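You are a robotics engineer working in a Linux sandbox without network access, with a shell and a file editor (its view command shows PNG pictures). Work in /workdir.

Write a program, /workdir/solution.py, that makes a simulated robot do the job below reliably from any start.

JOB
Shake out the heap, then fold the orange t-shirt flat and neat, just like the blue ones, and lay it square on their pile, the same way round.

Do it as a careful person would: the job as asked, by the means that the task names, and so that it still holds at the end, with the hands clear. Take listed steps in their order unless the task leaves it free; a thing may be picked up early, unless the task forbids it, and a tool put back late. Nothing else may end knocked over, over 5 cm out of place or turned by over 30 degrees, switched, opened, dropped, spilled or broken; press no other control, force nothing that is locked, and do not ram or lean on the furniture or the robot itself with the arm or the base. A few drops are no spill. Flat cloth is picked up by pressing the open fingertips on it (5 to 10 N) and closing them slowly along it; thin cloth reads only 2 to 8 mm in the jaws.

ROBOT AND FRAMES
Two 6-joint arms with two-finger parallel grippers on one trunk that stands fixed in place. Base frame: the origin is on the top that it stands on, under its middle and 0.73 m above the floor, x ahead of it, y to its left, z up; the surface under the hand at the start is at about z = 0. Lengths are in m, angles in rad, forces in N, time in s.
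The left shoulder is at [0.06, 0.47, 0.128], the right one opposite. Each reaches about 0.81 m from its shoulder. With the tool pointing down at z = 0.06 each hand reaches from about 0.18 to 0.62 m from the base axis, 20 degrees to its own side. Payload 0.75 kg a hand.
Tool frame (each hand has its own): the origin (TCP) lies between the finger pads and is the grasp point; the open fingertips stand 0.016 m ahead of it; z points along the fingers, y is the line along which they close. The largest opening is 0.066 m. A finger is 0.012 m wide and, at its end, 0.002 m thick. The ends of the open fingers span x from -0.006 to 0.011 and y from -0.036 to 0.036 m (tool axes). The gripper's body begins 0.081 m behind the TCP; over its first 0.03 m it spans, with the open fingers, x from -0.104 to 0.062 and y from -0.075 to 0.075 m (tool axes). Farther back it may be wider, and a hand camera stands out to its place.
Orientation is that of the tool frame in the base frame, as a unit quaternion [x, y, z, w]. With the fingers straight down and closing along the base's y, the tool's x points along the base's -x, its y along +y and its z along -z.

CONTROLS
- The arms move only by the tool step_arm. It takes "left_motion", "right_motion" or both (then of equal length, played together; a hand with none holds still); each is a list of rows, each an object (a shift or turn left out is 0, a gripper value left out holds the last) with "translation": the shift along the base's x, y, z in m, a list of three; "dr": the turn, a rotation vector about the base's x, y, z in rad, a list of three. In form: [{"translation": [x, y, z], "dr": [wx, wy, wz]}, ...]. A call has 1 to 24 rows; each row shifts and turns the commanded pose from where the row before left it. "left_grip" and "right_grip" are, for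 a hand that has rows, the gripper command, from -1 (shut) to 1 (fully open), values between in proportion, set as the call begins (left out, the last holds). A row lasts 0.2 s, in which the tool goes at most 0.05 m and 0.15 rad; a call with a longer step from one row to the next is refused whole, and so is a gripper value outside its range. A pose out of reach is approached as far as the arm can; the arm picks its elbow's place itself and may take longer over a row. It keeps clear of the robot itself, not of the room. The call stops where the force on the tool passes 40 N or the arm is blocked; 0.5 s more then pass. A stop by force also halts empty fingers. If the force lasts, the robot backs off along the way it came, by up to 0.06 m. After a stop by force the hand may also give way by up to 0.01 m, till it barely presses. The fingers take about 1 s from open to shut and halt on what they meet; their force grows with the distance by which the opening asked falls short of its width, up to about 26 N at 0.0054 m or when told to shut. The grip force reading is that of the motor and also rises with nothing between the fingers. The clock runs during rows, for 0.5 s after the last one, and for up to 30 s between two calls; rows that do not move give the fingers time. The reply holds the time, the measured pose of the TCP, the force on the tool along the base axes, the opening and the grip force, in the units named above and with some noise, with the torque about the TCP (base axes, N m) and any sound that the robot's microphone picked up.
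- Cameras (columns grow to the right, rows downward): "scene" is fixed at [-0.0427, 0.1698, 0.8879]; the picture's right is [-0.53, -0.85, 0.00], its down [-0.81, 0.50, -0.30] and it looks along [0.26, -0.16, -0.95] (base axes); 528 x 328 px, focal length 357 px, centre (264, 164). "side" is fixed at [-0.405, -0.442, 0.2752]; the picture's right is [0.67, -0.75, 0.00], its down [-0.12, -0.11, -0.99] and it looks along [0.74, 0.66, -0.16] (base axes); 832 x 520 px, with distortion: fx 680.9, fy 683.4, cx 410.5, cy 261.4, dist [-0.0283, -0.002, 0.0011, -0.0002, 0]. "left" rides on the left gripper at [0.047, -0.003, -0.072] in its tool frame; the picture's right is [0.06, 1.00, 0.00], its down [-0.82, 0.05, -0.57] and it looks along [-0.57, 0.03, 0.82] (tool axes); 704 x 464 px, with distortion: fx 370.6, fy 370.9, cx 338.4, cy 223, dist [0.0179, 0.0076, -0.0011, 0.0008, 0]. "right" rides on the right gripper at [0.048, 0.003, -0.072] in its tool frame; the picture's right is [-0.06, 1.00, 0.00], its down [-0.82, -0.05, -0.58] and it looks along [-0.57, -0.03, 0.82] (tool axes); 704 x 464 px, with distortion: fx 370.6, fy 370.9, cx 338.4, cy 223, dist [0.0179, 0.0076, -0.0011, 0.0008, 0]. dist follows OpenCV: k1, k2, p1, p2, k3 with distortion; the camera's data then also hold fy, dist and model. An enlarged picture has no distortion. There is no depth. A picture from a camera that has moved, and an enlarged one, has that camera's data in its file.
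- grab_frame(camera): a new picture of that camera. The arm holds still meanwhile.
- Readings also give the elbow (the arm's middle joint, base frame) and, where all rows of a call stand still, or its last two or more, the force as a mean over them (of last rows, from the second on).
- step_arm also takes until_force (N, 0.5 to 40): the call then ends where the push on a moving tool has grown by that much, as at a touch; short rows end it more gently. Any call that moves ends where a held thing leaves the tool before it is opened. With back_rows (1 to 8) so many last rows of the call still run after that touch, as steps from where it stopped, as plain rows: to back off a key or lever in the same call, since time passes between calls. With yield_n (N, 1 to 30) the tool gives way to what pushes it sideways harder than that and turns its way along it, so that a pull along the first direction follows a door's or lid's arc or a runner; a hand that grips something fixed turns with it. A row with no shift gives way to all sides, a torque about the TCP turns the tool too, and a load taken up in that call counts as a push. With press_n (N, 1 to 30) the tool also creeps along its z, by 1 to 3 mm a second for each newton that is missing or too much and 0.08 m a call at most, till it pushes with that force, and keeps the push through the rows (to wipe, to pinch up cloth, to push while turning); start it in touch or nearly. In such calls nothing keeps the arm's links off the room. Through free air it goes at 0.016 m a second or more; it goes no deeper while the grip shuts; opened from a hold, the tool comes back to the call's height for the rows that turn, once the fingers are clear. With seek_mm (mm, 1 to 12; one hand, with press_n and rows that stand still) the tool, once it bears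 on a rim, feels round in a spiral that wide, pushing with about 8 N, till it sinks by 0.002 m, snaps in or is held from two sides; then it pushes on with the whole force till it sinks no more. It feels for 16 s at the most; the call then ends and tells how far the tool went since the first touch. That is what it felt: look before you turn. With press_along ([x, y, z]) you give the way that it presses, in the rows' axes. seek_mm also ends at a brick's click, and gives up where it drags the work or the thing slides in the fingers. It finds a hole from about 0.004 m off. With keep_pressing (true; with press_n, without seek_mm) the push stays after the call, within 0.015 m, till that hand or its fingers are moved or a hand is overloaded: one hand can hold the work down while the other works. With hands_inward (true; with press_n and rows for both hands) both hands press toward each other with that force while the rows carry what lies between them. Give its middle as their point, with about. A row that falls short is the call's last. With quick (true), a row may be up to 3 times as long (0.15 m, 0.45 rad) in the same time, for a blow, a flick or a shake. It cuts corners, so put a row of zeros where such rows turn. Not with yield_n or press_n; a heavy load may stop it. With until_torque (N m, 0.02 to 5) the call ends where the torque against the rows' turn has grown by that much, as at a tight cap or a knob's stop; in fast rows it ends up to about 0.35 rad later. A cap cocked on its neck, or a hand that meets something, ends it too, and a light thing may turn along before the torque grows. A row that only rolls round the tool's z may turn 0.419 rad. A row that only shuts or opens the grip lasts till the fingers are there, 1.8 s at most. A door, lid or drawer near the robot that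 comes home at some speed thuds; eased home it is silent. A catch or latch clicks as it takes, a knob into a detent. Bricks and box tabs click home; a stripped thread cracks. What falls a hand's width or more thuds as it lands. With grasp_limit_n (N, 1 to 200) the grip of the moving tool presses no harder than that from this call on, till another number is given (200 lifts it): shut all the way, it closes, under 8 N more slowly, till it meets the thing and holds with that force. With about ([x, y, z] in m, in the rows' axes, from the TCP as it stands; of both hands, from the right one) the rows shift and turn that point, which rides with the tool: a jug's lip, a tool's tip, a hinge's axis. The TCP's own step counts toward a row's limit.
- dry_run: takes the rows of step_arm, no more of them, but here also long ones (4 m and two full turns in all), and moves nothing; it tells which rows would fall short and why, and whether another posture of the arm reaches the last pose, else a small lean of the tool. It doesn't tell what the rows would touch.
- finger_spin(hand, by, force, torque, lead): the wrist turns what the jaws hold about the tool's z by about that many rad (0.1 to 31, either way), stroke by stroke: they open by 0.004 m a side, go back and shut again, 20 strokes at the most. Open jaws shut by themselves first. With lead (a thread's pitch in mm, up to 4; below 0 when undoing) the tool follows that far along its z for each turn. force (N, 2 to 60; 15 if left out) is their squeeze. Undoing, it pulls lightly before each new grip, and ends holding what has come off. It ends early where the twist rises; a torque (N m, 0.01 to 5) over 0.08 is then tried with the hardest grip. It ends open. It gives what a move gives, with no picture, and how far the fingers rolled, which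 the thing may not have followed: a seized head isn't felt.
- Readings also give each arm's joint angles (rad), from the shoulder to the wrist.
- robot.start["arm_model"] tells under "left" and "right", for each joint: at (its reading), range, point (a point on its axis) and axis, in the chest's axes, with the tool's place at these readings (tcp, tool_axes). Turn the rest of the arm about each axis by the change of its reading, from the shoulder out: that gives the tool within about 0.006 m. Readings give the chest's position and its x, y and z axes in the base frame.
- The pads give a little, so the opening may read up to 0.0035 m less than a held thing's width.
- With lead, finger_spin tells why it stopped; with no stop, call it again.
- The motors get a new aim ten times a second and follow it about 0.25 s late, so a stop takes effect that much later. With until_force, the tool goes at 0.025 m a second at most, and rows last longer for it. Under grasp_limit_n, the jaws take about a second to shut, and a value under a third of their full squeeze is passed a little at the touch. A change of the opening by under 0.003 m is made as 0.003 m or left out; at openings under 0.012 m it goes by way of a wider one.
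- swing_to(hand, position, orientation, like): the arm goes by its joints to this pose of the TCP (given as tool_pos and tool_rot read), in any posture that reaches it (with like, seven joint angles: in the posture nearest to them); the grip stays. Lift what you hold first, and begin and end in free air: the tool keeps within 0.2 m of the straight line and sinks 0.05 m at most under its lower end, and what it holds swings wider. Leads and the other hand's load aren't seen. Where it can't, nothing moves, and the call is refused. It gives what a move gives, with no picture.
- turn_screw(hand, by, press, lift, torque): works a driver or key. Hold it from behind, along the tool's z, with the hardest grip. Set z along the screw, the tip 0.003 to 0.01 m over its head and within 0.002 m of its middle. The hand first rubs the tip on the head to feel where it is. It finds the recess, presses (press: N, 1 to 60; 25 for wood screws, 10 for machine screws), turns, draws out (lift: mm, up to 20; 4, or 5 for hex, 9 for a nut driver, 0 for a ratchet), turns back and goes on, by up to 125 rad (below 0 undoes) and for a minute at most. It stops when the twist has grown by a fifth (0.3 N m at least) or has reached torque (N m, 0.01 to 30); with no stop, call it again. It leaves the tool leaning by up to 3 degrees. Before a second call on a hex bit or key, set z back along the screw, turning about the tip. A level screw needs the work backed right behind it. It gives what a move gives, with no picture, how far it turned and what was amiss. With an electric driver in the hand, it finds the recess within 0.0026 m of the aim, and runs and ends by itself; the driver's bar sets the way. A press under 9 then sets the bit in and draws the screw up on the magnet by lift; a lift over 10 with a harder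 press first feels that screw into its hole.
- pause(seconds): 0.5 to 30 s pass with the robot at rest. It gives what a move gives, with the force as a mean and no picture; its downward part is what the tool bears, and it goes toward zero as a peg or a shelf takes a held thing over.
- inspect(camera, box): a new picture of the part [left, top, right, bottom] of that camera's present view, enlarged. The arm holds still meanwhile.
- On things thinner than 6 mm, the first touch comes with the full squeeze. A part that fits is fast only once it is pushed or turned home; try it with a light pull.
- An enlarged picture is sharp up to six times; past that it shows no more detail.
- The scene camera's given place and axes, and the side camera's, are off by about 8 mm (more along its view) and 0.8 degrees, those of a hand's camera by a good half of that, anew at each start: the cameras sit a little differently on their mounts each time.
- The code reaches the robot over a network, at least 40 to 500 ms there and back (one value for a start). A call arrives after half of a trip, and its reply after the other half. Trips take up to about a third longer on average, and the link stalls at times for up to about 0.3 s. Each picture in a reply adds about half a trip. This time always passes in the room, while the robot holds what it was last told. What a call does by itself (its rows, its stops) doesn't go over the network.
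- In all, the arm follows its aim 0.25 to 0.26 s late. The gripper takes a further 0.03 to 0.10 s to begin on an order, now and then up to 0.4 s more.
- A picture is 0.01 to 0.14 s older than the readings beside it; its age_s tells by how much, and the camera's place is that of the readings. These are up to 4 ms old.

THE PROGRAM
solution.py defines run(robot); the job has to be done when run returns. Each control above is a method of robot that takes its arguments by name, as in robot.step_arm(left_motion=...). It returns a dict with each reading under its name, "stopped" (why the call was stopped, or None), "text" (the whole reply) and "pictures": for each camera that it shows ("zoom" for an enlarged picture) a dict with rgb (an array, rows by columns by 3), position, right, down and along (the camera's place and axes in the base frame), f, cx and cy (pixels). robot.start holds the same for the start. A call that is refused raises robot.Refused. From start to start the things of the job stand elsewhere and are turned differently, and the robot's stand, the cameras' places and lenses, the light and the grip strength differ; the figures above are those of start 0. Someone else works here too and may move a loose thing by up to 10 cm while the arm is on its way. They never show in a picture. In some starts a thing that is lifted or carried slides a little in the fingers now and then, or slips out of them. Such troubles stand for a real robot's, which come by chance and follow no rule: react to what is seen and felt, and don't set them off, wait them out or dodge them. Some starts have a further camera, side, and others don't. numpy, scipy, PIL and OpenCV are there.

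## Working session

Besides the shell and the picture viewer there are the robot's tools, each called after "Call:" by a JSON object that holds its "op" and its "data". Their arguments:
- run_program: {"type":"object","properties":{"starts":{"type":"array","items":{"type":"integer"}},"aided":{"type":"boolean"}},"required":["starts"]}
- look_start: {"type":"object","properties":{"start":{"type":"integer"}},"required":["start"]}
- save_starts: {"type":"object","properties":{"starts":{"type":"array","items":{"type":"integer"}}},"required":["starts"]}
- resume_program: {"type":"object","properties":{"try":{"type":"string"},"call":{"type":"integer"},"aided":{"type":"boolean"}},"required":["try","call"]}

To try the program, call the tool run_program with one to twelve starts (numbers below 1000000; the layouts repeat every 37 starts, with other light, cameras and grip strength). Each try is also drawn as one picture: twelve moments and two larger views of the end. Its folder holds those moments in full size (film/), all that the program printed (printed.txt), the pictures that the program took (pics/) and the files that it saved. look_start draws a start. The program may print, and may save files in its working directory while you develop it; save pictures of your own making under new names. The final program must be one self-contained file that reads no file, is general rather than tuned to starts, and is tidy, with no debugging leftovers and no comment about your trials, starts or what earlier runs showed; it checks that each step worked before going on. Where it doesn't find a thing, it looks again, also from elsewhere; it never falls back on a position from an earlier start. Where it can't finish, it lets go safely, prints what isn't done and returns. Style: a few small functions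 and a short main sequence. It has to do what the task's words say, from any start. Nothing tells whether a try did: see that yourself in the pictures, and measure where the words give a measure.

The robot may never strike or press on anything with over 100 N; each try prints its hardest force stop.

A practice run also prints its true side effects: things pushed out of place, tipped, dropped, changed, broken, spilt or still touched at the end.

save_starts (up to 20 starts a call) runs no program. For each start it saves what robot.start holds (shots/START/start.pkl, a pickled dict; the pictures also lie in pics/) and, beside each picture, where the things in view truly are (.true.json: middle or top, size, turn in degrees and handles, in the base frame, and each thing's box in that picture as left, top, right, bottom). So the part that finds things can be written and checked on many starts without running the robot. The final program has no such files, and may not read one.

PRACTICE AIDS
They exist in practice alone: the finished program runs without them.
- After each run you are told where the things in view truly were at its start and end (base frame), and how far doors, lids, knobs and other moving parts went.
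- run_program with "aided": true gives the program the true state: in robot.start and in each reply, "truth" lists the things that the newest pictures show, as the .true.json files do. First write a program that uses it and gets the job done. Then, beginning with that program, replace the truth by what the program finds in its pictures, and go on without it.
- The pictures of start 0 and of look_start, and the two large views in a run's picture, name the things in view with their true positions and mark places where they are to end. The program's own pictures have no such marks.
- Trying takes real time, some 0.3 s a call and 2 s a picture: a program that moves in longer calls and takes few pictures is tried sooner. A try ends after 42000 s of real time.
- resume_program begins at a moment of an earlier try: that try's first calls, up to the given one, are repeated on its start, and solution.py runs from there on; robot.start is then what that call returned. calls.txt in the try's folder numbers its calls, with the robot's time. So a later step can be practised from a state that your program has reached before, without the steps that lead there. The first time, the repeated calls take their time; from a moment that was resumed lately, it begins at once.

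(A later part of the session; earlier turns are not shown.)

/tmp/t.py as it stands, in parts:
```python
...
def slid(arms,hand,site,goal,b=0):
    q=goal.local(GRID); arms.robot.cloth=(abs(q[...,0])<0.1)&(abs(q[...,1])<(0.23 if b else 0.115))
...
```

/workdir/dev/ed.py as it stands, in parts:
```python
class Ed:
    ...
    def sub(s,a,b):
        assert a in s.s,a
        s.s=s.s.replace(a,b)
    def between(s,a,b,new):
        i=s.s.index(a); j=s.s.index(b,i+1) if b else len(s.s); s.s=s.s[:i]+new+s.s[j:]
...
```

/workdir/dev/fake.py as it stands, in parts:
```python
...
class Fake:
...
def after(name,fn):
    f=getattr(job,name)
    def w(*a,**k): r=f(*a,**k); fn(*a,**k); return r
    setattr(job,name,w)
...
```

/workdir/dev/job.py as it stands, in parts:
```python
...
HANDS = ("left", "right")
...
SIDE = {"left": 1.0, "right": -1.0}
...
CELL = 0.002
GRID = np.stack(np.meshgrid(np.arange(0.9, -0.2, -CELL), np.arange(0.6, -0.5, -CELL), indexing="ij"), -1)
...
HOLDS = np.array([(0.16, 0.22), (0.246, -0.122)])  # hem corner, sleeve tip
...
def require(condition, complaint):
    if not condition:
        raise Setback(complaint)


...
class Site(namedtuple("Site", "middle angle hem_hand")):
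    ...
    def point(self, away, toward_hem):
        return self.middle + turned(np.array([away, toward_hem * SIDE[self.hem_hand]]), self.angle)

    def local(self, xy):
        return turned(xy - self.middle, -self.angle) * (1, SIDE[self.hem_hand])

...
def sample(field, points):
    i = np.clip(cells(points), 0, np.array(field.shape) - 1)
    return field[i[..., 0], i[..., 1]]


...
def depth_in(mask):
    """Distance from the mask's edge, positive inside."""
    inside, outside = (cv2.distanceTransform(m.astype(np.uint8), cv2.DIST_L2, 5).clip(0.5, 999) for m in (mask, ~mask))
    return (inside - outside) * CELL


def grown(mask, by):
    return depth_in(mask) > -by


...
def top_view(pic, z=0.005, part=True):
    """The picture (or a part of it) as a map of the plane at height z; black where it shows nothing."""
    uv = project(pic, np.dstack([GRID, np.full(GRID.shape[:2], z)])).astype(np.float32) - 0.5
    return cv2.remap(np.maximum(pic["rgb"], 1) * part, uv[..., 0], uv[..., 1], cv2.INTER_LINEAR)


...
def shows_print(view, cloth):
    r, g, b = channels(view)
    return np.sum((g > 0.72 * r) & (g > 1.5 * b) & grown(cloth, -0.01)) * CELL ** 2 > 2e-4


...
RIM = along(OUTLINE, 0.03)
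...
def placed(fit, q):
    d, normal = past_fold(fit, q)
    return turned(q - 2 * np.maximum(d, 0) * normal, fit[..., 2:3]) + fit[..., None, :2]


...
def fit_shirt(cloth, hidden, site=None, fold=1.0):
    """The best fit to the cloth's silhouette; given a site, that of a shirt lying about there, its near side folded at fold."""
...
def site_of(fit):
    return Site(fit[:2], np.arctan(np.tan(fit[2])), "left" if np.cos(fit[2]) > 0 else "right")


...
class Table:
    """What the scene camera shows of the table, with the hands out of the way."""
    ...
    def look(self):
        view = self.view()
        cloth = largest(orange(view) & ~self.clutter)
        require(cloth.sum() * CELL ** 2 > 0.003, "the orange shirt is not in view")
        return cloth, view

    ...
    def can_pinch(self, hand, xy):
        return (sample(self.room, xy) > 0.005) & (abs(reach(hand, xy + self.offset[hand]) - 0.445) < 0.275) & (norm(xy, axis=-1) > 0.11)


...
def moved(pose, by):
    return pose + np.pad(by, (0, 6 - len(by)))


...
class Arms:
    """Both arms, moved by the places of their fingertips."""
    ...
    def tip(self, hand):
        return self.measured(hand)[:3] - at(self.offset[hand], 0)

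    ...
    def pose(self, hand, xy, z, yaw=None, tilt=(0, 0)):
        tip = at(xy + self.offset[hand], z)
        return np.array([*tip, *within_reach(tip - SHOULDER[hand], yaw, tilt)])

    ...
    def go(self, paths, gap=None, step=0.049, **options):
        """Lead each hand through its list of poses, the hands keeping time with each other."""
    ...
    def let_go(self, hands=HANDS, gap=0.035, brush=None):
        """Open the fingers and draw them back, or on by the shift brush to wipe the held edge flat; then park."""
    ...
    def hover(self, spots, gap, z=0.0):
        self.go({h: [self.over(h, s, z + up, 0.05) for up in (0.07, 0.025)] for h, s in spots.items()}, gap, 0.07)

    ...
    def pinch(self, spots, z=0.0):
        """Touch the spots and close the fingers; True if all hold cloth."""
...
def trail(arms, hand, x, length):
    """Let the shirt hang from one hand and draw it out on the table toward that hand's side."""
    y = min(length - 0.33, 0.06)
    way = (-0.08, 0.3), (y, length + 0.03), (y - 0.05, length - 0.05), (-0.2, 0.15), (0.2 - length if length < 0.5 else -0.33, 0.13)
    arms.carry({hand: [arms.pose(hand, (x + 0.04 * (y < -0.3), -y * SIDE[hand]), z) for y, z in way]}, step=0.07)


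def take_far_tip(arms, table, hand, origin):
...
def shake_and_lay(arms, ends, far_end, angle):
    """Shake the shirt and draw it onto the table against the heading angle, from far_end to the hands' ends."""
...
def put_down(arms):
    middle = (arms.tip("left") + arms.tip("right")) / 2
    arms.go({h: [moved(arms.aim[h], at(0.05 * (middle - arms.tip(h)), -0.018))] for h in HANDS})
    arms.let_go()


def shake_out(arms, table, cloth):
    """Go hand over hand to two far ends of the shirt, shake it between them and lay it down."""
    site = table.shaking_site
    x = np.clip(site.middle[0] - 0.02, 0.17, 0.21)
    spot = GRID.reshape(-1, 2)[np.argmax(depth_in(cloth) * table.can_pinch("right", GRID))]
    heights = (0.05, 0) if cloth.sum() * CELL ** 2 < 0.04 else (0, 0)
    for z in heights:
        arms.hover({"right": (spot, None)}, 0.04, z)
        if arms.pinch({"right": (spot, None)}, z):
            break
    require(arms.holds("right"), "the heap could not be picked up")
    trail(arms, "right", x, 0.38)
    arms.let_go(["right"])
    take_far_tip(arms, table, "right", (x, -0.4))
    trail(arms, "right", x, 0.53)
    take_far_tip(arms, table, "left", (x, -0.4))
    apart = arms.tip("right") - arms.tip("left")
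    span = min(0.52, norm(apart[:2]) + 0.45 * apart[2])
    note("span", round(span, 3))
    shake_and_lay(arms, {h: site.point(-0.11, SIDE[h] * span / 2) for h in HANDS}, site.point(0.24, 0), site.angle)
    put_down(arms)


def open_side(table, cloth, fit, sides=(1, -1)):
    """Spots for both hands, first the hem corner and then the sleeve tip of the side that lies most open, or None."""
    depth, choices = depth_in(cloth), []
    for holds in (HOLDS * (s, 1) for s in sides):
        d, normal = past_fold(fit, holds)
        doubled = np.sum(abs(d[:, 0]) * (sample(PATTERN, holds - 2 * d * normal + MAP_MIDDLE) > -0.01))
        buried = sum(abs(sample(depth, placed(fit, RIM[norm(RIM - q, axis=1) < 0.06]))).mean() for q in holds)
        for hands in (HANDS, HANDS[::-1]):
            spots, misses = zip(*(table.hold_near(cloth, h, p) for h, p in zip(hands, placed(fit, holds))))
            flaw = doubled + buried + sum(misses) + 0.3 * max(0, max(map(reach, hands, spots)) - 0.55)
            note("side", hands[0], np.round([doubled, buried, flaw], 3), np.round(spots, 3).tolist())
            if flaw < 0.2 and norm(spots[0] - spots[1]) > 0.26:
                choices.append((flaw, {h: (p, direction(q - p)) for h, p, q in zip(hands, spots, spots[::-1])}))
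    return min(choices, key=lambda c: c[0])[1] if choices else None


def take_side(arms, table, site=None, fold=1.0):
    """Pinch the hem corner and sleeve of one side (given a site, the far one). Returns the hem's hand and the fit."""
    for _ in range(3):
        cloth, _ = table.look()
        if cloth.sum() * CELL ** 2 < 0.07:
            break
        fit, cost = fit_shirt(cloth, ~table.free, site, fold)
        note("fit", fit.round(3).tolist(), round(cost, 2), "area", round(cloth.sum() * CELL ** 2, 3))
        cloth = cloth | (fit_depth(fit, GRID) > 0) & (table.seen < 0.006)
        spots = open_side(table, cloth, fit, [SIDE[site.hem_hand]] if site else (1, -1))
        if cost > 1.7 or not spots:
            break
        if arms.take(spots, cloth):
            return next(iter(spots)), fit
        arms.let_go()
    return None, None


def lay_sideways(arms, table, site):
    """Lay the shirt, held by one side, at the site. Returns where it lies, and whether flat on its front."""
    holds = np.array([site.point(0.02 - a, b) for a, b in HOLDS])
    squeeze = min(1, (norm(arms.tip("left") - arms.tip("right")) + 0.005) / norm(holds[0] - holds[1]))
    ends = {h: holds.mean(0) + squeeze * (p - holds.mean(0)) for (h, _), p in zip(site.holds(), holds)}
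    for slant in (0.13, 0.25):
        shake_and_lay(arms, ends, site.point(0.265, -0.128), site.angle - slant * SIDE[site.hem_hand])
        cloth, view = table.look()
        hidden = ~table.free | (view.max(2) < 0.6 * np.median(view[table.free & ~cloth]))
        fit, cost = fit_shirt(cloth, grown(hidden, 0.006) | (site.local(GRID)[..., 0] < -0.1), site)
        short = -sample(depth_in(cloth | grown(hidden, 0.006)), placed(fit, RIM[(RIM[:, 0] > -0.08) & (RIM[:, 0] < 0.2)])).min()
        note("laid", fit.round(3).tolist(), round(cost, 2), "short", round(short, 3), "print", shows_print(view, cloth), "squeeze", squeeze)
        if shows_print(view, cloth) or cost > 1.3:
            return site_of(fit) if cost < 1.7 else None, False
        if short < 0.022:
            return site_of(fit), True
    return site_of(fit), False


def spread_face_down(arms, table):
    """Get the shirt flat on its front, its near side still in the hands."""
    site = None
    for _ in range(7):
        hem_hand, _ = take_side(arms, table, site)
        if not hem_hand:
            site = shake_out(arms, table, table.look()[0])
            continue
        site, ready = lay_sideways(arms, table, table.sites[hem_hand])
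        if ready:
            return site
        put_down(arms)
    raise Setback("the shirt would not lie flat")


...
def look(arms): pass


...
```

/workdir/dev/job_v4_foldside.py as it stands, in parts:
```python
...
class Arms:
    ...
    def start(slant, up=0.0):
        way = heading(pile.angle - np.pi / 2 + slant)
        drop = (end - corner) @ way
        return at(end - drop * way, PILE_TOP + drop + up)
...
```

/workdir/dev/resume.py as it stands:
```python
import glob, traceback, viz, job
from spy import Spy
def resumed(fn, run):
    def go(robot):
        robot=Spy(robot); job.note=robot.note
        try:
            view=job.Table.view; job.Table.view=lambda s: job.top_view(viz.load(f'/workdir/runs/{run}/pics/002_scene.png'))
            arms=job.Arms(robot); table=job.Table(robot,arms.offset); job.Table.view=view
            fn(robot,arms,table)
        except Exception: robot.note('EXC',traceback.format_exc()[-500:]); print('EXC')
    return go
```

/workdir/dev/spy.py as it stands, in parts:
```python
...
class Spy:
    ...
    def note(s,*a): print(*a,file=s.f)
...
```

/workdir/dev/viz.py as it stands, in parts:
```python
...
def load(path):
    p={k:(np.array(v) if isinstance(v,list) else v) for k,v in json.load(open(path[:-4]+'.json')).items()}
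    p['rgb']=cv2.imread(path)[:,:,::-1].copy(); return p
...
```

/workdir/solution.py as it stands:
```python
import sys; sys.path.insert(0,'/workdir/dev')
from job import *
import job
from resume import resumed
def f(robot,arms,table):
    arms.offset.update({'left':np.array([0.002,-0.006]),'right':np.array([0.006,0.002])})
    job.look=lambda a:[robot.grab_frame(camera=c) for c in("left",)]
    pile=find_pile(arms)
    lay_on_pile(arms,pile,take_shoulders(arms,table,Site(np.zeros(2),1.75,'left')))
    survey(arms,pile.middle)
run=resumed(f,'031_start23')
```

```bash
cd /workdir && cat dev/ed.py dev/last dev/fake.py dev/brief.py; cat /tmp/t.py; grep -n "slant" dev/job_v[5-9]*.py | head -20
```

```text
class Ed:
    def __init__(s,p='/workdir/dev/job.py'): s.p=p; s.s=open(p).read()
    def sub(s,a,b):
        assert a in s.s,a
        s.s=s.s.replace(a,b)
    def between(s,a,b,new):
        i=s.s.index(a); j=s.s.index(b,i+1) if b else len(s.s); s.s=s.s[:i]+new+s.s[j:]
    def __enter__(s): return s
    def __exit__(s,t,*a):
        if t is None: open(s.p,'w').write(s.s)
#!/bin/bash
# last [cams] [width] [cols]: log, truth and pictures of the newest run
cd /workdir; date +%T; R=$(ls runs | tail -1); echo $R; dev/lg $R 200 | cut -c1-200 | { [ -n "$F" ] && cat || sed 's/ F\[[^]]*\]//g'; }; python3 dev/tt.py $R; python3 dev/tr.py $R | tail -2; rm -f pics/m0.png; python3 dev/seq.py $R ${1:-scene,left,right} ${2:-400} ${3:-4}
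"""Kinematic stand-in with a scripted cloth, only to catch coding errors before a slow run."""
import pickle, json, sys, os, numpy as np, cv2, time
sys.path.insert(0,'/workdir/dev')
from scipy.spatial.transform import Rotation as R
import job, viz
from job import *
def ik(h,p,r):
    w=np.array(p)-r.apply([0,0,0.2])-SHOULDER[h]; b=np.arctan2(w[1],w[0]); d=norm(w)
    f=np.arctan2(np.hypot(*w[:2]),w[2])+np.arccos(min(1,d/0.606)); z=(R.from_euler('ZY',[b,f]).inv()*r).apply([0,0,1])
    return d,np.arccos(z[2]),np.arctan2(z[1],z[0]),np.hypot(*w[:2])
class Fake:
    class Refused(Exception): pass
    def __init__(s,n):
        s.start=pickle.load(open(f'/workdir/shots/{n}/start.pkl','rb')); s.s=dict(s.start); s.s['text']=''; s.warn=[]; s.trace={h:[] for h in HANDS}
        v=top_view(viz.load(f'/workdir/runs/007_start{n}/pics/002_scene.png')); s.cloth=largest(orange(v)&(GRID[...,0]>-0.03))
        s.bg=cv2.inpaint(v,grown(s.cloth,0.03).astype('u1'),5,cv2.INPAINT_NS); s.bg[~grown(v.any(2),-0.004)]=110; s.v=v
    def step_arm(s,**k):
        s.s=dict(s.s); m=3 if k.get('quick') else 1; ns=set()
        for h in HANDS:
            rows=k.get(h+'_motion')
            if rows is None: assert h+'_grip' not in k; continue
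            assert 1<=len(rows)<=24; ns.add(len(rows)); json.dumps(k)
            for r in rows:
                d,w=np.array(r.get('translation',[0,0,0])),np.array(r.get('dr',[0,0,0.]))
                assert norm(d)<=0.05*m and norm(w)<=0.15*m,(d,w)
                p=s.s[h+'_tool_pos']=(s.s[h+'_tool_pos']+d).round(5).tolist(); rot=R.from_rotvec(w)*R.from_quat(s.s[h+'_tool_rot']); s.s[h+'_tool_rot']=rot.as_quat().tolist()
                dd,pitch,roll,rad=ik(h,p,rot); s.trace[h].append(p); s.roll(h,p,rot)
                if not(0.15<dd<0.602 and pitch<2.15 and (abs(roll)<1.7 and pitch>0.15 or abs(np.sin(roll))*pitch<0.03) and rad>0.04): s.warn.append((s.s['time_s'],h[0],np.round([dd,pitch,roll,rad],2).tolist(),np.round(p,2).tolist()))
            if h+'_grip' in k:
                assert -1<=k[h+'_grip']<=1; s.s[h+'_finger_gap']=max(0.005,(k[h+'_grip']+1)*0.033); s.s[h+'_gripper_force']=26 if k[h+'_grip']==-1 else 0
        assert len(ns)==1; s.s['time_s']=round(s.s['time_s']+0.75+0.2*ns.pop(),1); return s.s
    def roll(s,h,p,r):
        w=np.array(p)-r.apply([0,0,0.2])-SHOULDER[h]; b=np.arctan2(w[1],w[0])
        f=np.arctan2(np.hypot(*w[:2]),w[2])+np.arccos(min(1,norm(w)/0.606)); a,pitch,c=(R.from_euler('ZY',[b,f]).inv()*r).as_euler('ZYZ')
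        if pitch<0.1 or abs(a)>2.5: c+=a
        q=np.unwrap([s.s[h+'_joint angles'][6],-SIDE[h]*c])[1]; s.s[h+'_joint angles']=[-SIDE[h]*b,0,0,0,0,0,q]
        if abs(q)>2.97: s.warn.append((s.s['time_s'],h[0],'ROLL',round(q,2)))
    def grab_frame(s,camera):
        p=dict(s.start['pictures'][camera])
        if camera in HANDS:
            r=R.from_quat(s.s[camera+'_tool_rot'])*R.from_quat(s.start[camera+'_tool_rot']).inv()
            p['position']=s.s[camera+'_tool_pos']+r.apply(p['position']-s.start[camera+'_tool_pos'])
            for a in('right','down','along'): p[a]=r.apply(p[a])
        H,W=p['rgb'].shape[:2]; u,v=np.meshgrid(np.arange(W)+.5,np.arange(H)+.5)
        d=((u-p['cx'])/p['f'])[...,None]*p['right']+((v-p['cy'])/p['f'])[...,None]*p['down']+p['along']
        P=(p['position']+d*((0.005-p['position'][2])/np.minimum(d[...,2:],-1e-3)))[...,:2]-((0.012,-0.008) if camera in HANDS else 0)
        t=s.bg.copy(); t[s.cloth]=(200,100,50); c=((GRID[0,0]-P)/CELL).astype('f4')
        p['rgb']=cv2.remap(t,c[...,1],c[...,0],cv2.INTER_LINEAR,borderMode=cv2.BORDER_REPLICATE); return {'pictures':{camera:p}}
def after(name,fn):
    f=getattr(job,name)
    def w(*a,**k): r=f(*a,**k); fn(*a,**k); return r
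    setattr(job,name,w)
def flat(site,rho): 
    th=site.angle+(0 if site.hem_hand=='left' else np.pi); return fit_depth(np.array([*site.middle,th,np.pi if site.hem_hand=='left' else 0,rho]),GRID)>0
def trailed(arms,h,middle,length): arms.robot.cloth=norm((GRID-(middle,-0.08))/(0.07,0.43*length),axis=2)<1
def laid(arms,ends,far,angle):
    fr=sys._getframe(2)
    if fr.f_code.co_name=='lay_sideways': arms.robot.cloth=flat(fr.f_locals['site'],0.3); return
    H,S=np.array([0.158,0.218]),np.array([-0.25,-0.12]); hh=HANDS[arms.robot.variant]; a,b=arms.tip(hh)[:2],arms.tip(OTHER[hh])[:2]
    if hh=='right': H,S=H*(-1,1),S*(-1,1)
    th=direction(b-a)-direction(S-H); n=heading(direction(S-H)+np.pi/2); n*=np.sign(n[1])
    arms.robot.cloth=fit_depth(np.array([*(a-turned(H,th)),th,direction(n),n@H]),GRID)>0; arms.robot.D=arms.robot.cloth
def folded(arms,site,sign,w=0): arms.robot.cloth=flat(site,0.1)&((GRID-site.middle)@heading(site.angle)<(0.1 if sign>0 else 1)); arms.robot.site=site
after('trail',trailed); after('shake_and_lay',laid); after('fold_side',folded)
if __name__=='__main__':
    ims=[];L=[]
    for i,n in enumerate(sys.argv[1:]):
        log=[]; job.note=lambda *a:log.append(' '.join(map(str,a)))
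        f=Fake(int(n.rstrip('lr'))); f.site=Site(np.zeros(2),0,'left'); f.variant=int(n[-1]=='r'); t=time.time(); job.main(f)
        print(n,'t',f.s['time_s'],'cpu',round(time.time()-t),[l for l in log if l.startswith(('SETBACK','site '+HANDS[f.variant]))],len(f.warn),list({w[0]:w for w in f.warn}.values())[:4])
        open('/tmp/fake.log','w').write('\n'.join(log))
        o=f.v[:,:,::-1].copy()
        for m,c in((f.D,(255,0,255)),(flat(f.site,0.3),(0,255,0))): o[m&~ndimage.binary_erosion(m,iterations=2)]=c
        for h,c in zip(HANDS,((255,255,0),(0,255,255))): cv2.polylines(o,[cells(np.array(f.trace[h])[:,:2])[:,::-1].copy()],False,c,1)
        ims.append(o[110:500]);L.append(n)
    viz.sheet(ims,4,'/workdir/pics/m0.png',size=(385,273),labels=L)
import sys,glob,re,json
for r in sorted(glob.glob('/workdir/runs/'+sys.argv[1])):
    out=[]; last=''; n=0; op=None
    for l in open(r+'/log.txt'):
        l=l.strip()
        if l.startswith(('r in rows','EXC')): out.append('EXC'); break
        if l.startswith('TRUTH'): op=json.loads(l[6:]).get('lies_open'); continue
        if re.match(r'\d+ [a-z]',l):
            n=l.split()[0]
            if ' t=' in l: last=' '.join(re.findall(r' [wt]=[\d.]+',l))
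            if '!!' in l: out.append(f'#{n} !!'+l.split('!!')[1][:110])
            if 'grip=-1.0' in l and re.search(r'g=0\.0( |$)',l): out.append(f'#{n} MISS')
        elif l.startswith(('site','tip','side','span')) and len(sys.argv)<3: pass
        elif l.startswith('sight'):
            v=re.findall(r'-?\d+\.\d*(?:e-?\d+)?',l); out.append(f"{l[6]}({float(v[2])*1000:.0f},{float(v[3])*1000:.0f};{float(v[4])*100:.0f})")
        elif l.startswith(('fit','laid')): out.append(f'#{n} '+re.sub(r'\[.*\] |squeeze.*','',l)+(f' open={op}' if op else ''))
        else: out.append(f'#{n} '+l[:130])
    print(r.split('/')[-1],last,'|',' '.join(out))
import sys; sys.path.insert(0,'/workdir/dev')
from fake import *
piles=json.load(open('/workdir/dev/piles.json'))
def slid(arms,hand,site,goal,b=0):
    q=goal.local(GRID); arms.robot.cloth=(abs(q[...,0])<0.1)&(abs(q[...,1])<(0.23 if b else 0.115))
after('slide',slid)
for n,hh,k in((0,'left','0'),(22,'left','10'),(22,'left','3'),(22,'right','3'),(22,'right','23'),(22,'right','5'),(0,'right','0')):
    job.note=lambda *a:0
    f=Fake(n); arms=Arms(f); arms.go({h:[arms.parked(h)] for h in HANDS}); table=Table(f,arms.offset); site=table.sites[hh]; print(n,hh,k,site[:2])
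    job.look=lambda a:print('     ',*[(a.aim[h].round(2).tolist(),round(float(a.now[h+'_joint angles'][6]),1)) for h in HANDS])
    q=site.local(GRID); f.cloth=(abs(q[...,0])<0.105)&(abs(q[...,1])<0.225)
    site=fold_in_half(arms,table,site); q=site.local(GRID); f.cloth=(abs(q[...,0])<0.105)&(abs(q[...,1]-0.08)<0.118)
    pile=Site(np.array(piles[k][:2]),piles[k][2],'right'); lay_on_pile(arms,pile,take_shoulders(arms,table,turn_collar_away(arms,table,site,pile)))
    print('  ',f.s['time_s'],list({w[0]:w for w in f.warn}.values())[:4])
dev/job_v5_open2.py:581:    for slant in (0.13, 0.25):
dev/job_v5_open2.py:582:        shake_and_lay(arms, ends, site.point(0.265, -0.128), site.angle - slant * SIDE[site.hem_hand])
dev/job_v6_pins.py:581:    for slant in (0.13, 0.25):
dev/job_v6_pins.py:582:        shake_and_lay(arms, ends, site.point(0.265, -0.128), site.angle - slant * SIDE[site.hem_hand])
dev/job_v6_pins.py:689:    def poses(right, angle, lean, roll, slant=0.0):
dev/job_v6_pins.py:690:        left = right + span * at(np.cos(slant) * heading(angle), np.sin(slant))
dev/job_v6_pins.py:698:    def start(slant, up=0.0):
dev/job_v6_pins.py:699:        way = heading(pile.angle - np.pi / 2 + slant)
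dev/job_v6_pins.py:702:    slant = next((s for s in np.arange(0, 0.4, 0.02) if norm(start(s) + at(arms.offset["right"], 0) - SHOULDER["right"]) < FARTHEST), 0.4)
dev/job_v6_pins.py:704:    over = [*start(slant, 0.09), pile.angle + slant, 1.1, 0]
dev/job_v6_pins.py:707:    lead([poses(start(slant, 0.05), pile.angle + slant, 1.1, 0, slant),
dev/job_v6_pins.py:708:          poses((start(slant, 0.05) + at(end, PILE_TOP)) / 2, pile.angle + slant / 2, 1.0, -0.5, slant / 2),
dev/job_v7_dprime.py:581:    for slant in (0.13, 0.25):
dev/job_v7_dprime.py:582:        shake_and_lay(arms, ends, site.point(0.265, -0.128), site.angle - slant * SIDE[site.hem_hand])
dev/job_v8_031.py:592:    for slant in (0.13, 0.25):
dev/job_v8_031.py:593:        shake_and_lay(arms, ends, site.point(0.265, -0.128), site.angle - slant * SIDE[site.hem_hand])
dev/job_v9_032.py:432:        slant = (xy + self.offset[hand] - pic["position"][:2]) / (pic["position"][2] - z)
dev/job_v9_032.py:433:        doubt = np.clip(norm(slant) - 0.7, 0, 1) * (shifts[best] @ slant) / (slant @ slant)  # seen aslant, raised cloth seems farther off
dev/job_v9_032.py:435:            self.offset[hand] = np.clip(self.offset[hand] + shifts[best] - doubt * slant, -0.05, 0.05)
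dev/job_v9_032.py:595:    for slant in (0.13, 0.25):
```

```bash
cd /workdir && mkdir -p keep && PYTHONPATH=dev python3 - <<'E'
from ed import Ed
with Ed() as e:
    e.between('def shake_out(','def open_side(','''def loosen(arms, table, cloth, x):
    """Pick up the heap by its middle and draw it out."""
    spot = GRID.reshape(-1, 2)[np.argmax(depth_in(cloth) * table.can_pinch("right", GRID))]
    for z in (0.05, 0):
        arms.hover({"right": (spot, None)}, 0.04, z)
        if arms.pinch({"right": (spot, None)}, z):
            break
    require(arms.holds("right"), "the heap could not be picked up")
    trail(arms, "right", x, 0.38)
    arms.let_go(["right"])


def shake_out(arms, table):
    """Go hand over hand to two far ends of the shirt, shake it between them and lay it down."""
    site, (cloth, _) = table.shaking_site, table.look()
    x = np.clip(site.middle[0] - 0.02, 0.17, 0.21)
    heaped = cloth.sum() * CELL ** 2 < 0.05
    if heaped:
        loosen(arms, table, cloth, x)
    take_far_tip(arms, table, "right", (x, -0.4) if heaped else (-0.5, 0))
    trail(arms, "right", x, 0.53)
    take_far_tip(arms, table, "left", (x, -0.4))
    apart = arms.tip("right") - arms.tip("left")
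    span = min(0.52, norm(apart[:2]) + 0.45 * apart[2])
    note("span", round(span, 3))
    shake_and_lay(arms, {h: site.point(-0.11, SIDE[h] * span / 2) for h in HANDS}, site.point(0.24, 0), site.angle)
    put_down(arms)


''')
    e.sub('''def take_side(arms, table, site=None, fold=1.0):''','''def take_side(arms, table, site=None, fold=1.0):''')
    e.sub('''        fit, cost = fit_shirt(cloth, ~table.free, site, fold)
''','''        rumpled = site.local(GRID)[..., 0] < -0.08 if site and fold == 1 else False
        fit, cost = fit_shirt(cloth, ~table.free | rumpled, site, fold)
''')
    e.between('def lay_sideways(','def spread_face_down(','''SLANTS = (0.0, -0.13)


def lay_sideways(arms, table, site):
    """Lay the shirt, held by one side, at the site. Returns where it lies, and whether flat on its front."""
    holds = np.array([site.point(0.02 - a, b) for a, b in HOLDS])
    apart = norm(arms.tip("left") - arms.tip("right"))
    squeeze = min(1, (apart + 0.04) / norm(holds[0] - holds[1]))
    ends = {h: holds.mean(0) + squeeze * (p - holds.mean(0)) for (h, _), p in zip(site.holds(), holds)}
    for slant in SLANTS:
        shake_and_lay(arms, ends, site.point(0.265, -0.128), site.angle - slant * SIDE[site.hem_hand])
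        cloth, view = table.look()
        hidden = ~table.free | (view.max(2) < 0.6 * np.median(view[table.free & ~cloth]))
        fit, cost = fit_shirt(cloth, grown(hidden, 0.006) | (site.local(GRID)[..., 0] < -0.1), site)
        short = -sample(depth_in(cloth | grown(hidden, 0.006)), placed(fit, RIM[(RIM[:, 0] > -0.08) & (RIM[:, 0] < 0.2)])).min()
        note("laid", fit.round(3).tolist(), round(cost, 2), "s", slant, "short", round(short, 3), "print", shows_print(view, cloth),
             "apart", np.round([apart, squeeze * 0.353, norm(arms.tip("left") - arms.tip("right"))], 3))
        if EXPERIMENT:
            continue
        if shows_print(view, cloth) or cost > 1.3:
            return site_of(fit) if cost < 1.7 else None, False
        if short < 0.022:
            return site_of(fit), True
    return site_of(fit) if cost < 1.7 else None, False


EXPERIMENT = False


''')
    e.sub('site = shake_out(arms, table, table.look()[0])','site = shake_out(arms, table)')
with Ed('/workdir/dev/fake.py') as e:
    e.sub("v=top_view(viz.load(f'/workdir/runs/007_start{n}/pics/002_scene.png'))","k=sorted(glob.glob(f'/workdir/keep/*_start{n}/002_scene.png')); v=top_view(viz.load(k[0]) if k else s.start['pictures']['scene'])")
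    e.sub("import pickle,","import glob, pickle,")
    e.sub("after('trail',trailed);","""def slid(arms,hand,site,goal,b=0):
    q=goal.local(GRID); arms.robot.cloth=(abs(q[...,0])<0.1)&(abs(q[...,1])<(0.23 if b else 0.115))
after('slide',slid); after('trail',trailed);""")
E
cat > dev/exp1.py <<'E'
import sys, traceback; sys.path.insert(0,'/workdir/dev')
import job
from job import *
from spy import Spy
def run(robot,limit=215):
    robot=Spy(robot,limit=limit); job.note=robot.note; job.EXPERIMENT=True
    lay=job.lay_sideways; n=[0]
    def lay2(arms,table,site):
        job.SLANTS=[(0.13,0.0,-0.15),(-0.15,0.0,0.13)][n[0]%2]; n[0]+=1
        r=lay(arms,table,site)
        if n[0]==1:
            u=(arms.tip('left')-arms.tip('right'))*(1,1,0); u/=norm(u); a0=dict(arms.aim)
            for k in (0.01,0.02,0):
                arms.go({h:[moved(a0[h],SIDE[h]*k*u)] for h in HANDS}); robot.note('stretch',k,round(norm(arms.tip('left')-arms.tip('right')),3))
        return r
    job.lay_sideways=lay2
    arms=Arms(robot); arms.go({h:[arms.pose(h,(0.3,0.52*SIDE[h]),0.24)] for h in HANDS}); table=Table(robot,arms.offset)
    for _ in range(4):
        try: spread_face_down(arms,table)
        except Setback as e:
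            robot.note('SETBACK',e)
            try: arms.let_go()
            except Exception: robot.note('EXC',traceback.format_exc()[-400:]); return
        except Exception: robot.note('EXC',traceback.format_exc()[-400:]); return
E
cd /tmp && python3 - <<'E'
import sys; sys.path.insert(0,'/workdir/dev')
import fake, exp1
f=fake.Fake(22); f.variant=0
l=fake.job.shake_and_lay
exp1.run(f,150)
print(open('log.txt').read()[-3000:])
E
```

```text
left=10 right=10 w=0 t=2.8 L[0.3, 0.52, 0.256] F[-0.1, -0.7, 0.3] q=-0.0 n=0 g=0.0659 R[0.3, -0.52, 0.256] F[-0.7, 1.3, -0.5] q=0.0 n=0 g=0.0659 !! 
2 grab_frame camera=scene w=0
site left [0.202 0.046 0.128] 0.3
site left [0.2   0.014 0.229] 11.7
site right [ 0.213 -0.002 -0.392] 8.0
3 grab_frame camera=scene w=0
4 grab_frame camera=scene w=0
5 step_arm right=8 right_grip=0.21 quick=True w=0 t=5.2 R[0.22601, -0.04197, 0.141] F[-0.7, 1.3, -0.5] q=0.0 n=0 g=0.04 !! 
6 step_arm right=8 press_n=6 w=0 t=7.6 R[0.22601, -0.04197, 0.07] F[-0.7, 1.3, -0.5] q=0.0 n=0 g=0.04 !! 
7 step_arm right=5 right_grip=-1.0 press_n=6 w=0 t=9.3 R[0.22601, -0.04197, 0.072] F[-0.7, 1.3, -0.5] q=0.0 n=26 g=0.005 !! 
8 step_arm right=16 quick=True w=0 t=13.2 R[0.18185, -0.17996, 0.15201] F[-0.7, 1.3, -0.5] q=-0.0 n=26 g=0.005 !! 
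9 step_arm right=9 right_grip=0.06 quick=True w=0 t=15.8 R[0.29001, -0.41996, 0.20201] F[-0.7, 1.3, -0.5] q=0.0 n=0 g=0.035 !! 
10 grab_frame camera=scene w=0
tip [0.2112 0.042 ]
11 step_arm right=8 right_grip=0.21 quick=True w=0 t=18.2 R[0.21126, 0.04204, 0.09702] F[-0.7, 1.3, -0.5] q=-0.0 n=0 g=0.04 !! 
12 grab_frame camera=right w=0
sight right [0.211 0.042] [ 0.012 -0.008] 0.001
13 step_arm right=8 press_n=6 w=1 t=20.6 R[0.22326, 0.03404, 0.02602] F[-0.7, 1.3, -0.5] q=-0.0 n=0 g=0.04 !! 
14 step_arm right=5 right_grip=-1.0 press_n=6 w=1 t=22.4 R[0.22326, 0.03404, 0.02802] F[-0.7, 1.3, -0.5] q=-0.0 n=26 g=0.005 !! 
15 step_arm right=24 quick=True w=1 t=27.9 R[0.23385, -0.33795, 0.152] F[-0.7, 1.3, -0.5] q=0.0 n=26 g=0.005 !! 
16 grab_frame camera=scene w=1
tip [0.2112 0.042 ]
17 step_arm left=9 left_grip=0.21 quick=True w=1 t=30.4 L[0.2112, 0.042, 0.091] F[-0.1, -0.7, 0.3] q=0.0 n=0 g=0.04 !! 
18 grab_frame camera=left w=1
sight left [0.211 0.042] [ 0.012 -0.008] 0.0
19 step_arm left=8 press_n=6 w=1 t=32.8 L[0.2232, 0.034, 0.02] F[-0.1, -0.7, 0.3] q=0.0 n=0 g=0.04 !! 
20 step_arm left=5 left_grip=-1.0 press_n=6 w=1 t=34.5 L[0.2232, 0.034, 0.022] F[-0.1, -0.7, 0.3] q=0.0 n=26 g=0.005 !! 
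span 0.431
21 step_arm left=8 right=8 quick=True w=1 t=36.9 L[0.36104, 0.27725, 0.43136] F[-0.1, -0.7, 0.3] q=-0.9 n=26 g=0.005 R[0.41294, -0.15829, 0.42903] F[-0.7, 1.3, -0.5] q=-1.0 n=26 g=0.005 !! 
22 step_arm left=5 right=5 quick=True w=1 t=38.6 L[0.42658, 0.28761, 0.45954] F[-0.1, -0.7, 0.3] q=-1.0 n=26 g=0.005 R[0.47936, -0.15077, 0.45595] F[-0.7, 1.3, -0.5] q=-1.0 n=26 g=0.005 !! 
23 step_arm left=17 right=17 w=1 t=42.8 L[0.07972, 0.23774, 0.05178] F[-0.1, -0.7, 0.3] q=-0.2 n=26 g=0.005 R[0.13231, -0.18925, 0.052] F[-0.7, 1.3, -0.5] q=-0.4 n=26 g=0.005 !! 
EXC k); fn(*a,**k); return r
                                ~~^^^^^^^^
  File "/workdir/dev/fake.py", line 59, in laid
    H,S=np.array([0.158,0.218]),np.array([-0.25,-0.12]); hh=HANDS[arms.robot.variant]; a,b=arms.tip(hh)[:2],arms.tip(OTHER[hh])[:2]
                                                            ~~~~~^^^^^^^^^^^^^^^^^^^^
TypeError: tuple indices must be integers or slices, not function
```

```bash
cd /workdir && sed -i 's/arms\.robot\./F(arms)./g' dev/fake.py && sed -i 's/^def after(name,fn):/def F(arms): return arms.robot.__dict__.get("r",arms.robot)\ndef after(name,fn):/' dev/fake.py && cd /tmp && python3 - <<'E'
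import sys; sys.path.insert(0,'/workdir/dev')
import fake, exp1
f=fake.Fake(22); f.variant=0
exp1.run(f,150)
print(''.join(l[:160].rstrip()+'\n' for l in open('log.txt') if not l[0].isdigit()))
E
cd /workdir; cp dev/exp1.py solution.py
cat > dev/keep <<'E'
#!/bin/bash
# keep RUN: copy a run's scene and hand pictures to a place that survives
cd /workdir; for d in runs/$1*; do k=keep/$(basename $d); mkdir -p $k; cp -n $d/pics/*_scene.* $k/ 2>/dev/null; done; du -sh keep
E
chmod +x dev/keep; df -h /workdir | tail -1
```

```text
site left [0.202 0.046 0.128] 0.3
site left [0.2   0.014 0.229] 11.7
site right [ 0.213 -0.002 -0.392] 8.0
tip [0.1755 0.0664]
sight right [0.176 0.066] [ 0.012 -0.008] 0.005
tip [0.1867 0.1304]
sight left [0.187 0.13 ] [ 0.012 -0.008] 0.001
span 0.52
fit [0.159, 0.04, 1.006, 2.264, 0.066] 0.02 area 0.121
side left [0.001 0.004 0.085] [[0.072, 0.29], [0.396, 0.168]]
side right [0.001 0.004 0.104] [[0.078, 0.256], [0.398, 0.182]]
side left [0.208 0.098 0.397] [[0.284, 0.154], [0.14, -0.23]]
side right [0.208 0.098 0.444] [[0.284, 0.154], [0.14, -0.23]]
sight left [0.072 0.29 ] [ 0.012 -0.008] 0.004
sight right [0.396 0.168] [ 0.012 -0.008] 0.004
laid [0.199, 0.014, 0.23, 3.151, 1.0] 0.02 s 0.13 short 0.001 print False apart [0.346 0.353 0.353]
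laid [0.199, 0.014, 0.23, 3.151, 1.0] 0.02 s 0.0 short 0.001 print False apart [0.346 0.353 0.353]
laid [0.199, 0.014, 0.23, 3.151, 1.0] 0.02 s -0.15 short 0.001 print False apart [0.346 0.353 0.353]
stretch 0.01 0.373
stretch 0.02 0.393
stretch 0 0.353
fit [0.199, 0.014, 0.229, 3.141, 1.0] 0.02 area 0.177
side left [0.    0.003 0.021] [[0.306, 0.264], [0.47, -0.05]]
side right [0.    0.003 0.123] [[0.32, 0.204], [0.47, -0.05]]
sight left [0.306 0.264] [ 0.012 -0.008] 0.004
sight right [ 0.47 -0.05] [ 0.012 -0.008] 0.008
laid [0.199, 0.014, 0.23, 3.151, 1.0] 0.02 s -0.15 short 0.001 print False apart [0.354 0.353 0.353]
laid [0.199, 0.014, 0.23, 3.151, 1.0] 0.02 s 0.0 short 0.001 print False apart [0.354 0.353 0.353]
laid [0.199, 0.014, 0.23, 3.151, 1.0] 0.02 s 0.13 short 0.001 print False apart [0.354 0.353 0.353]
fit [0.199, 0.014, 0.229, 3.141, 1.0] 0.02 area 0.177
side left [0.    0.003 0.021] [[0.306, 0.264], [0.47, -0.05]]
side right [0.    0.003 0.123] [[0.32, 0.204], [0.47, -0.05]]
sight left [0.306 0.264] [ 0.012 -0.008] 0.002
sight right [ 0.47 -0.05] [ 0.012 -0.008] 0.005
laid [0.199, 0.014, 0.23, 3.151, 1.0] 0.02 s 0.13 short 0.001 print False apart [0.354 0.353 0.353]
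EXC _motion": r for h, r in rows.items()}, **grips, **options)
               ~~~~~~~~~~~~~~~~~~~^^^^^^^^^^^^^^^^^^^^^^^^^^^^^^^^^^^^^^^^^^^^^^^^^^^^^^^^^^^^^^^^^^^
  File "/workdir/dev/spy.py", line 16, in w
    if s.last['time_s']-s.start['time_s']>s.limit and name=='step_arm': raise TimeoutError
                                                                        ^^^^^^^^^^^^^^^^^^
TimeoutError


/dev/vda        252G  2.0G   80G   3% /
```

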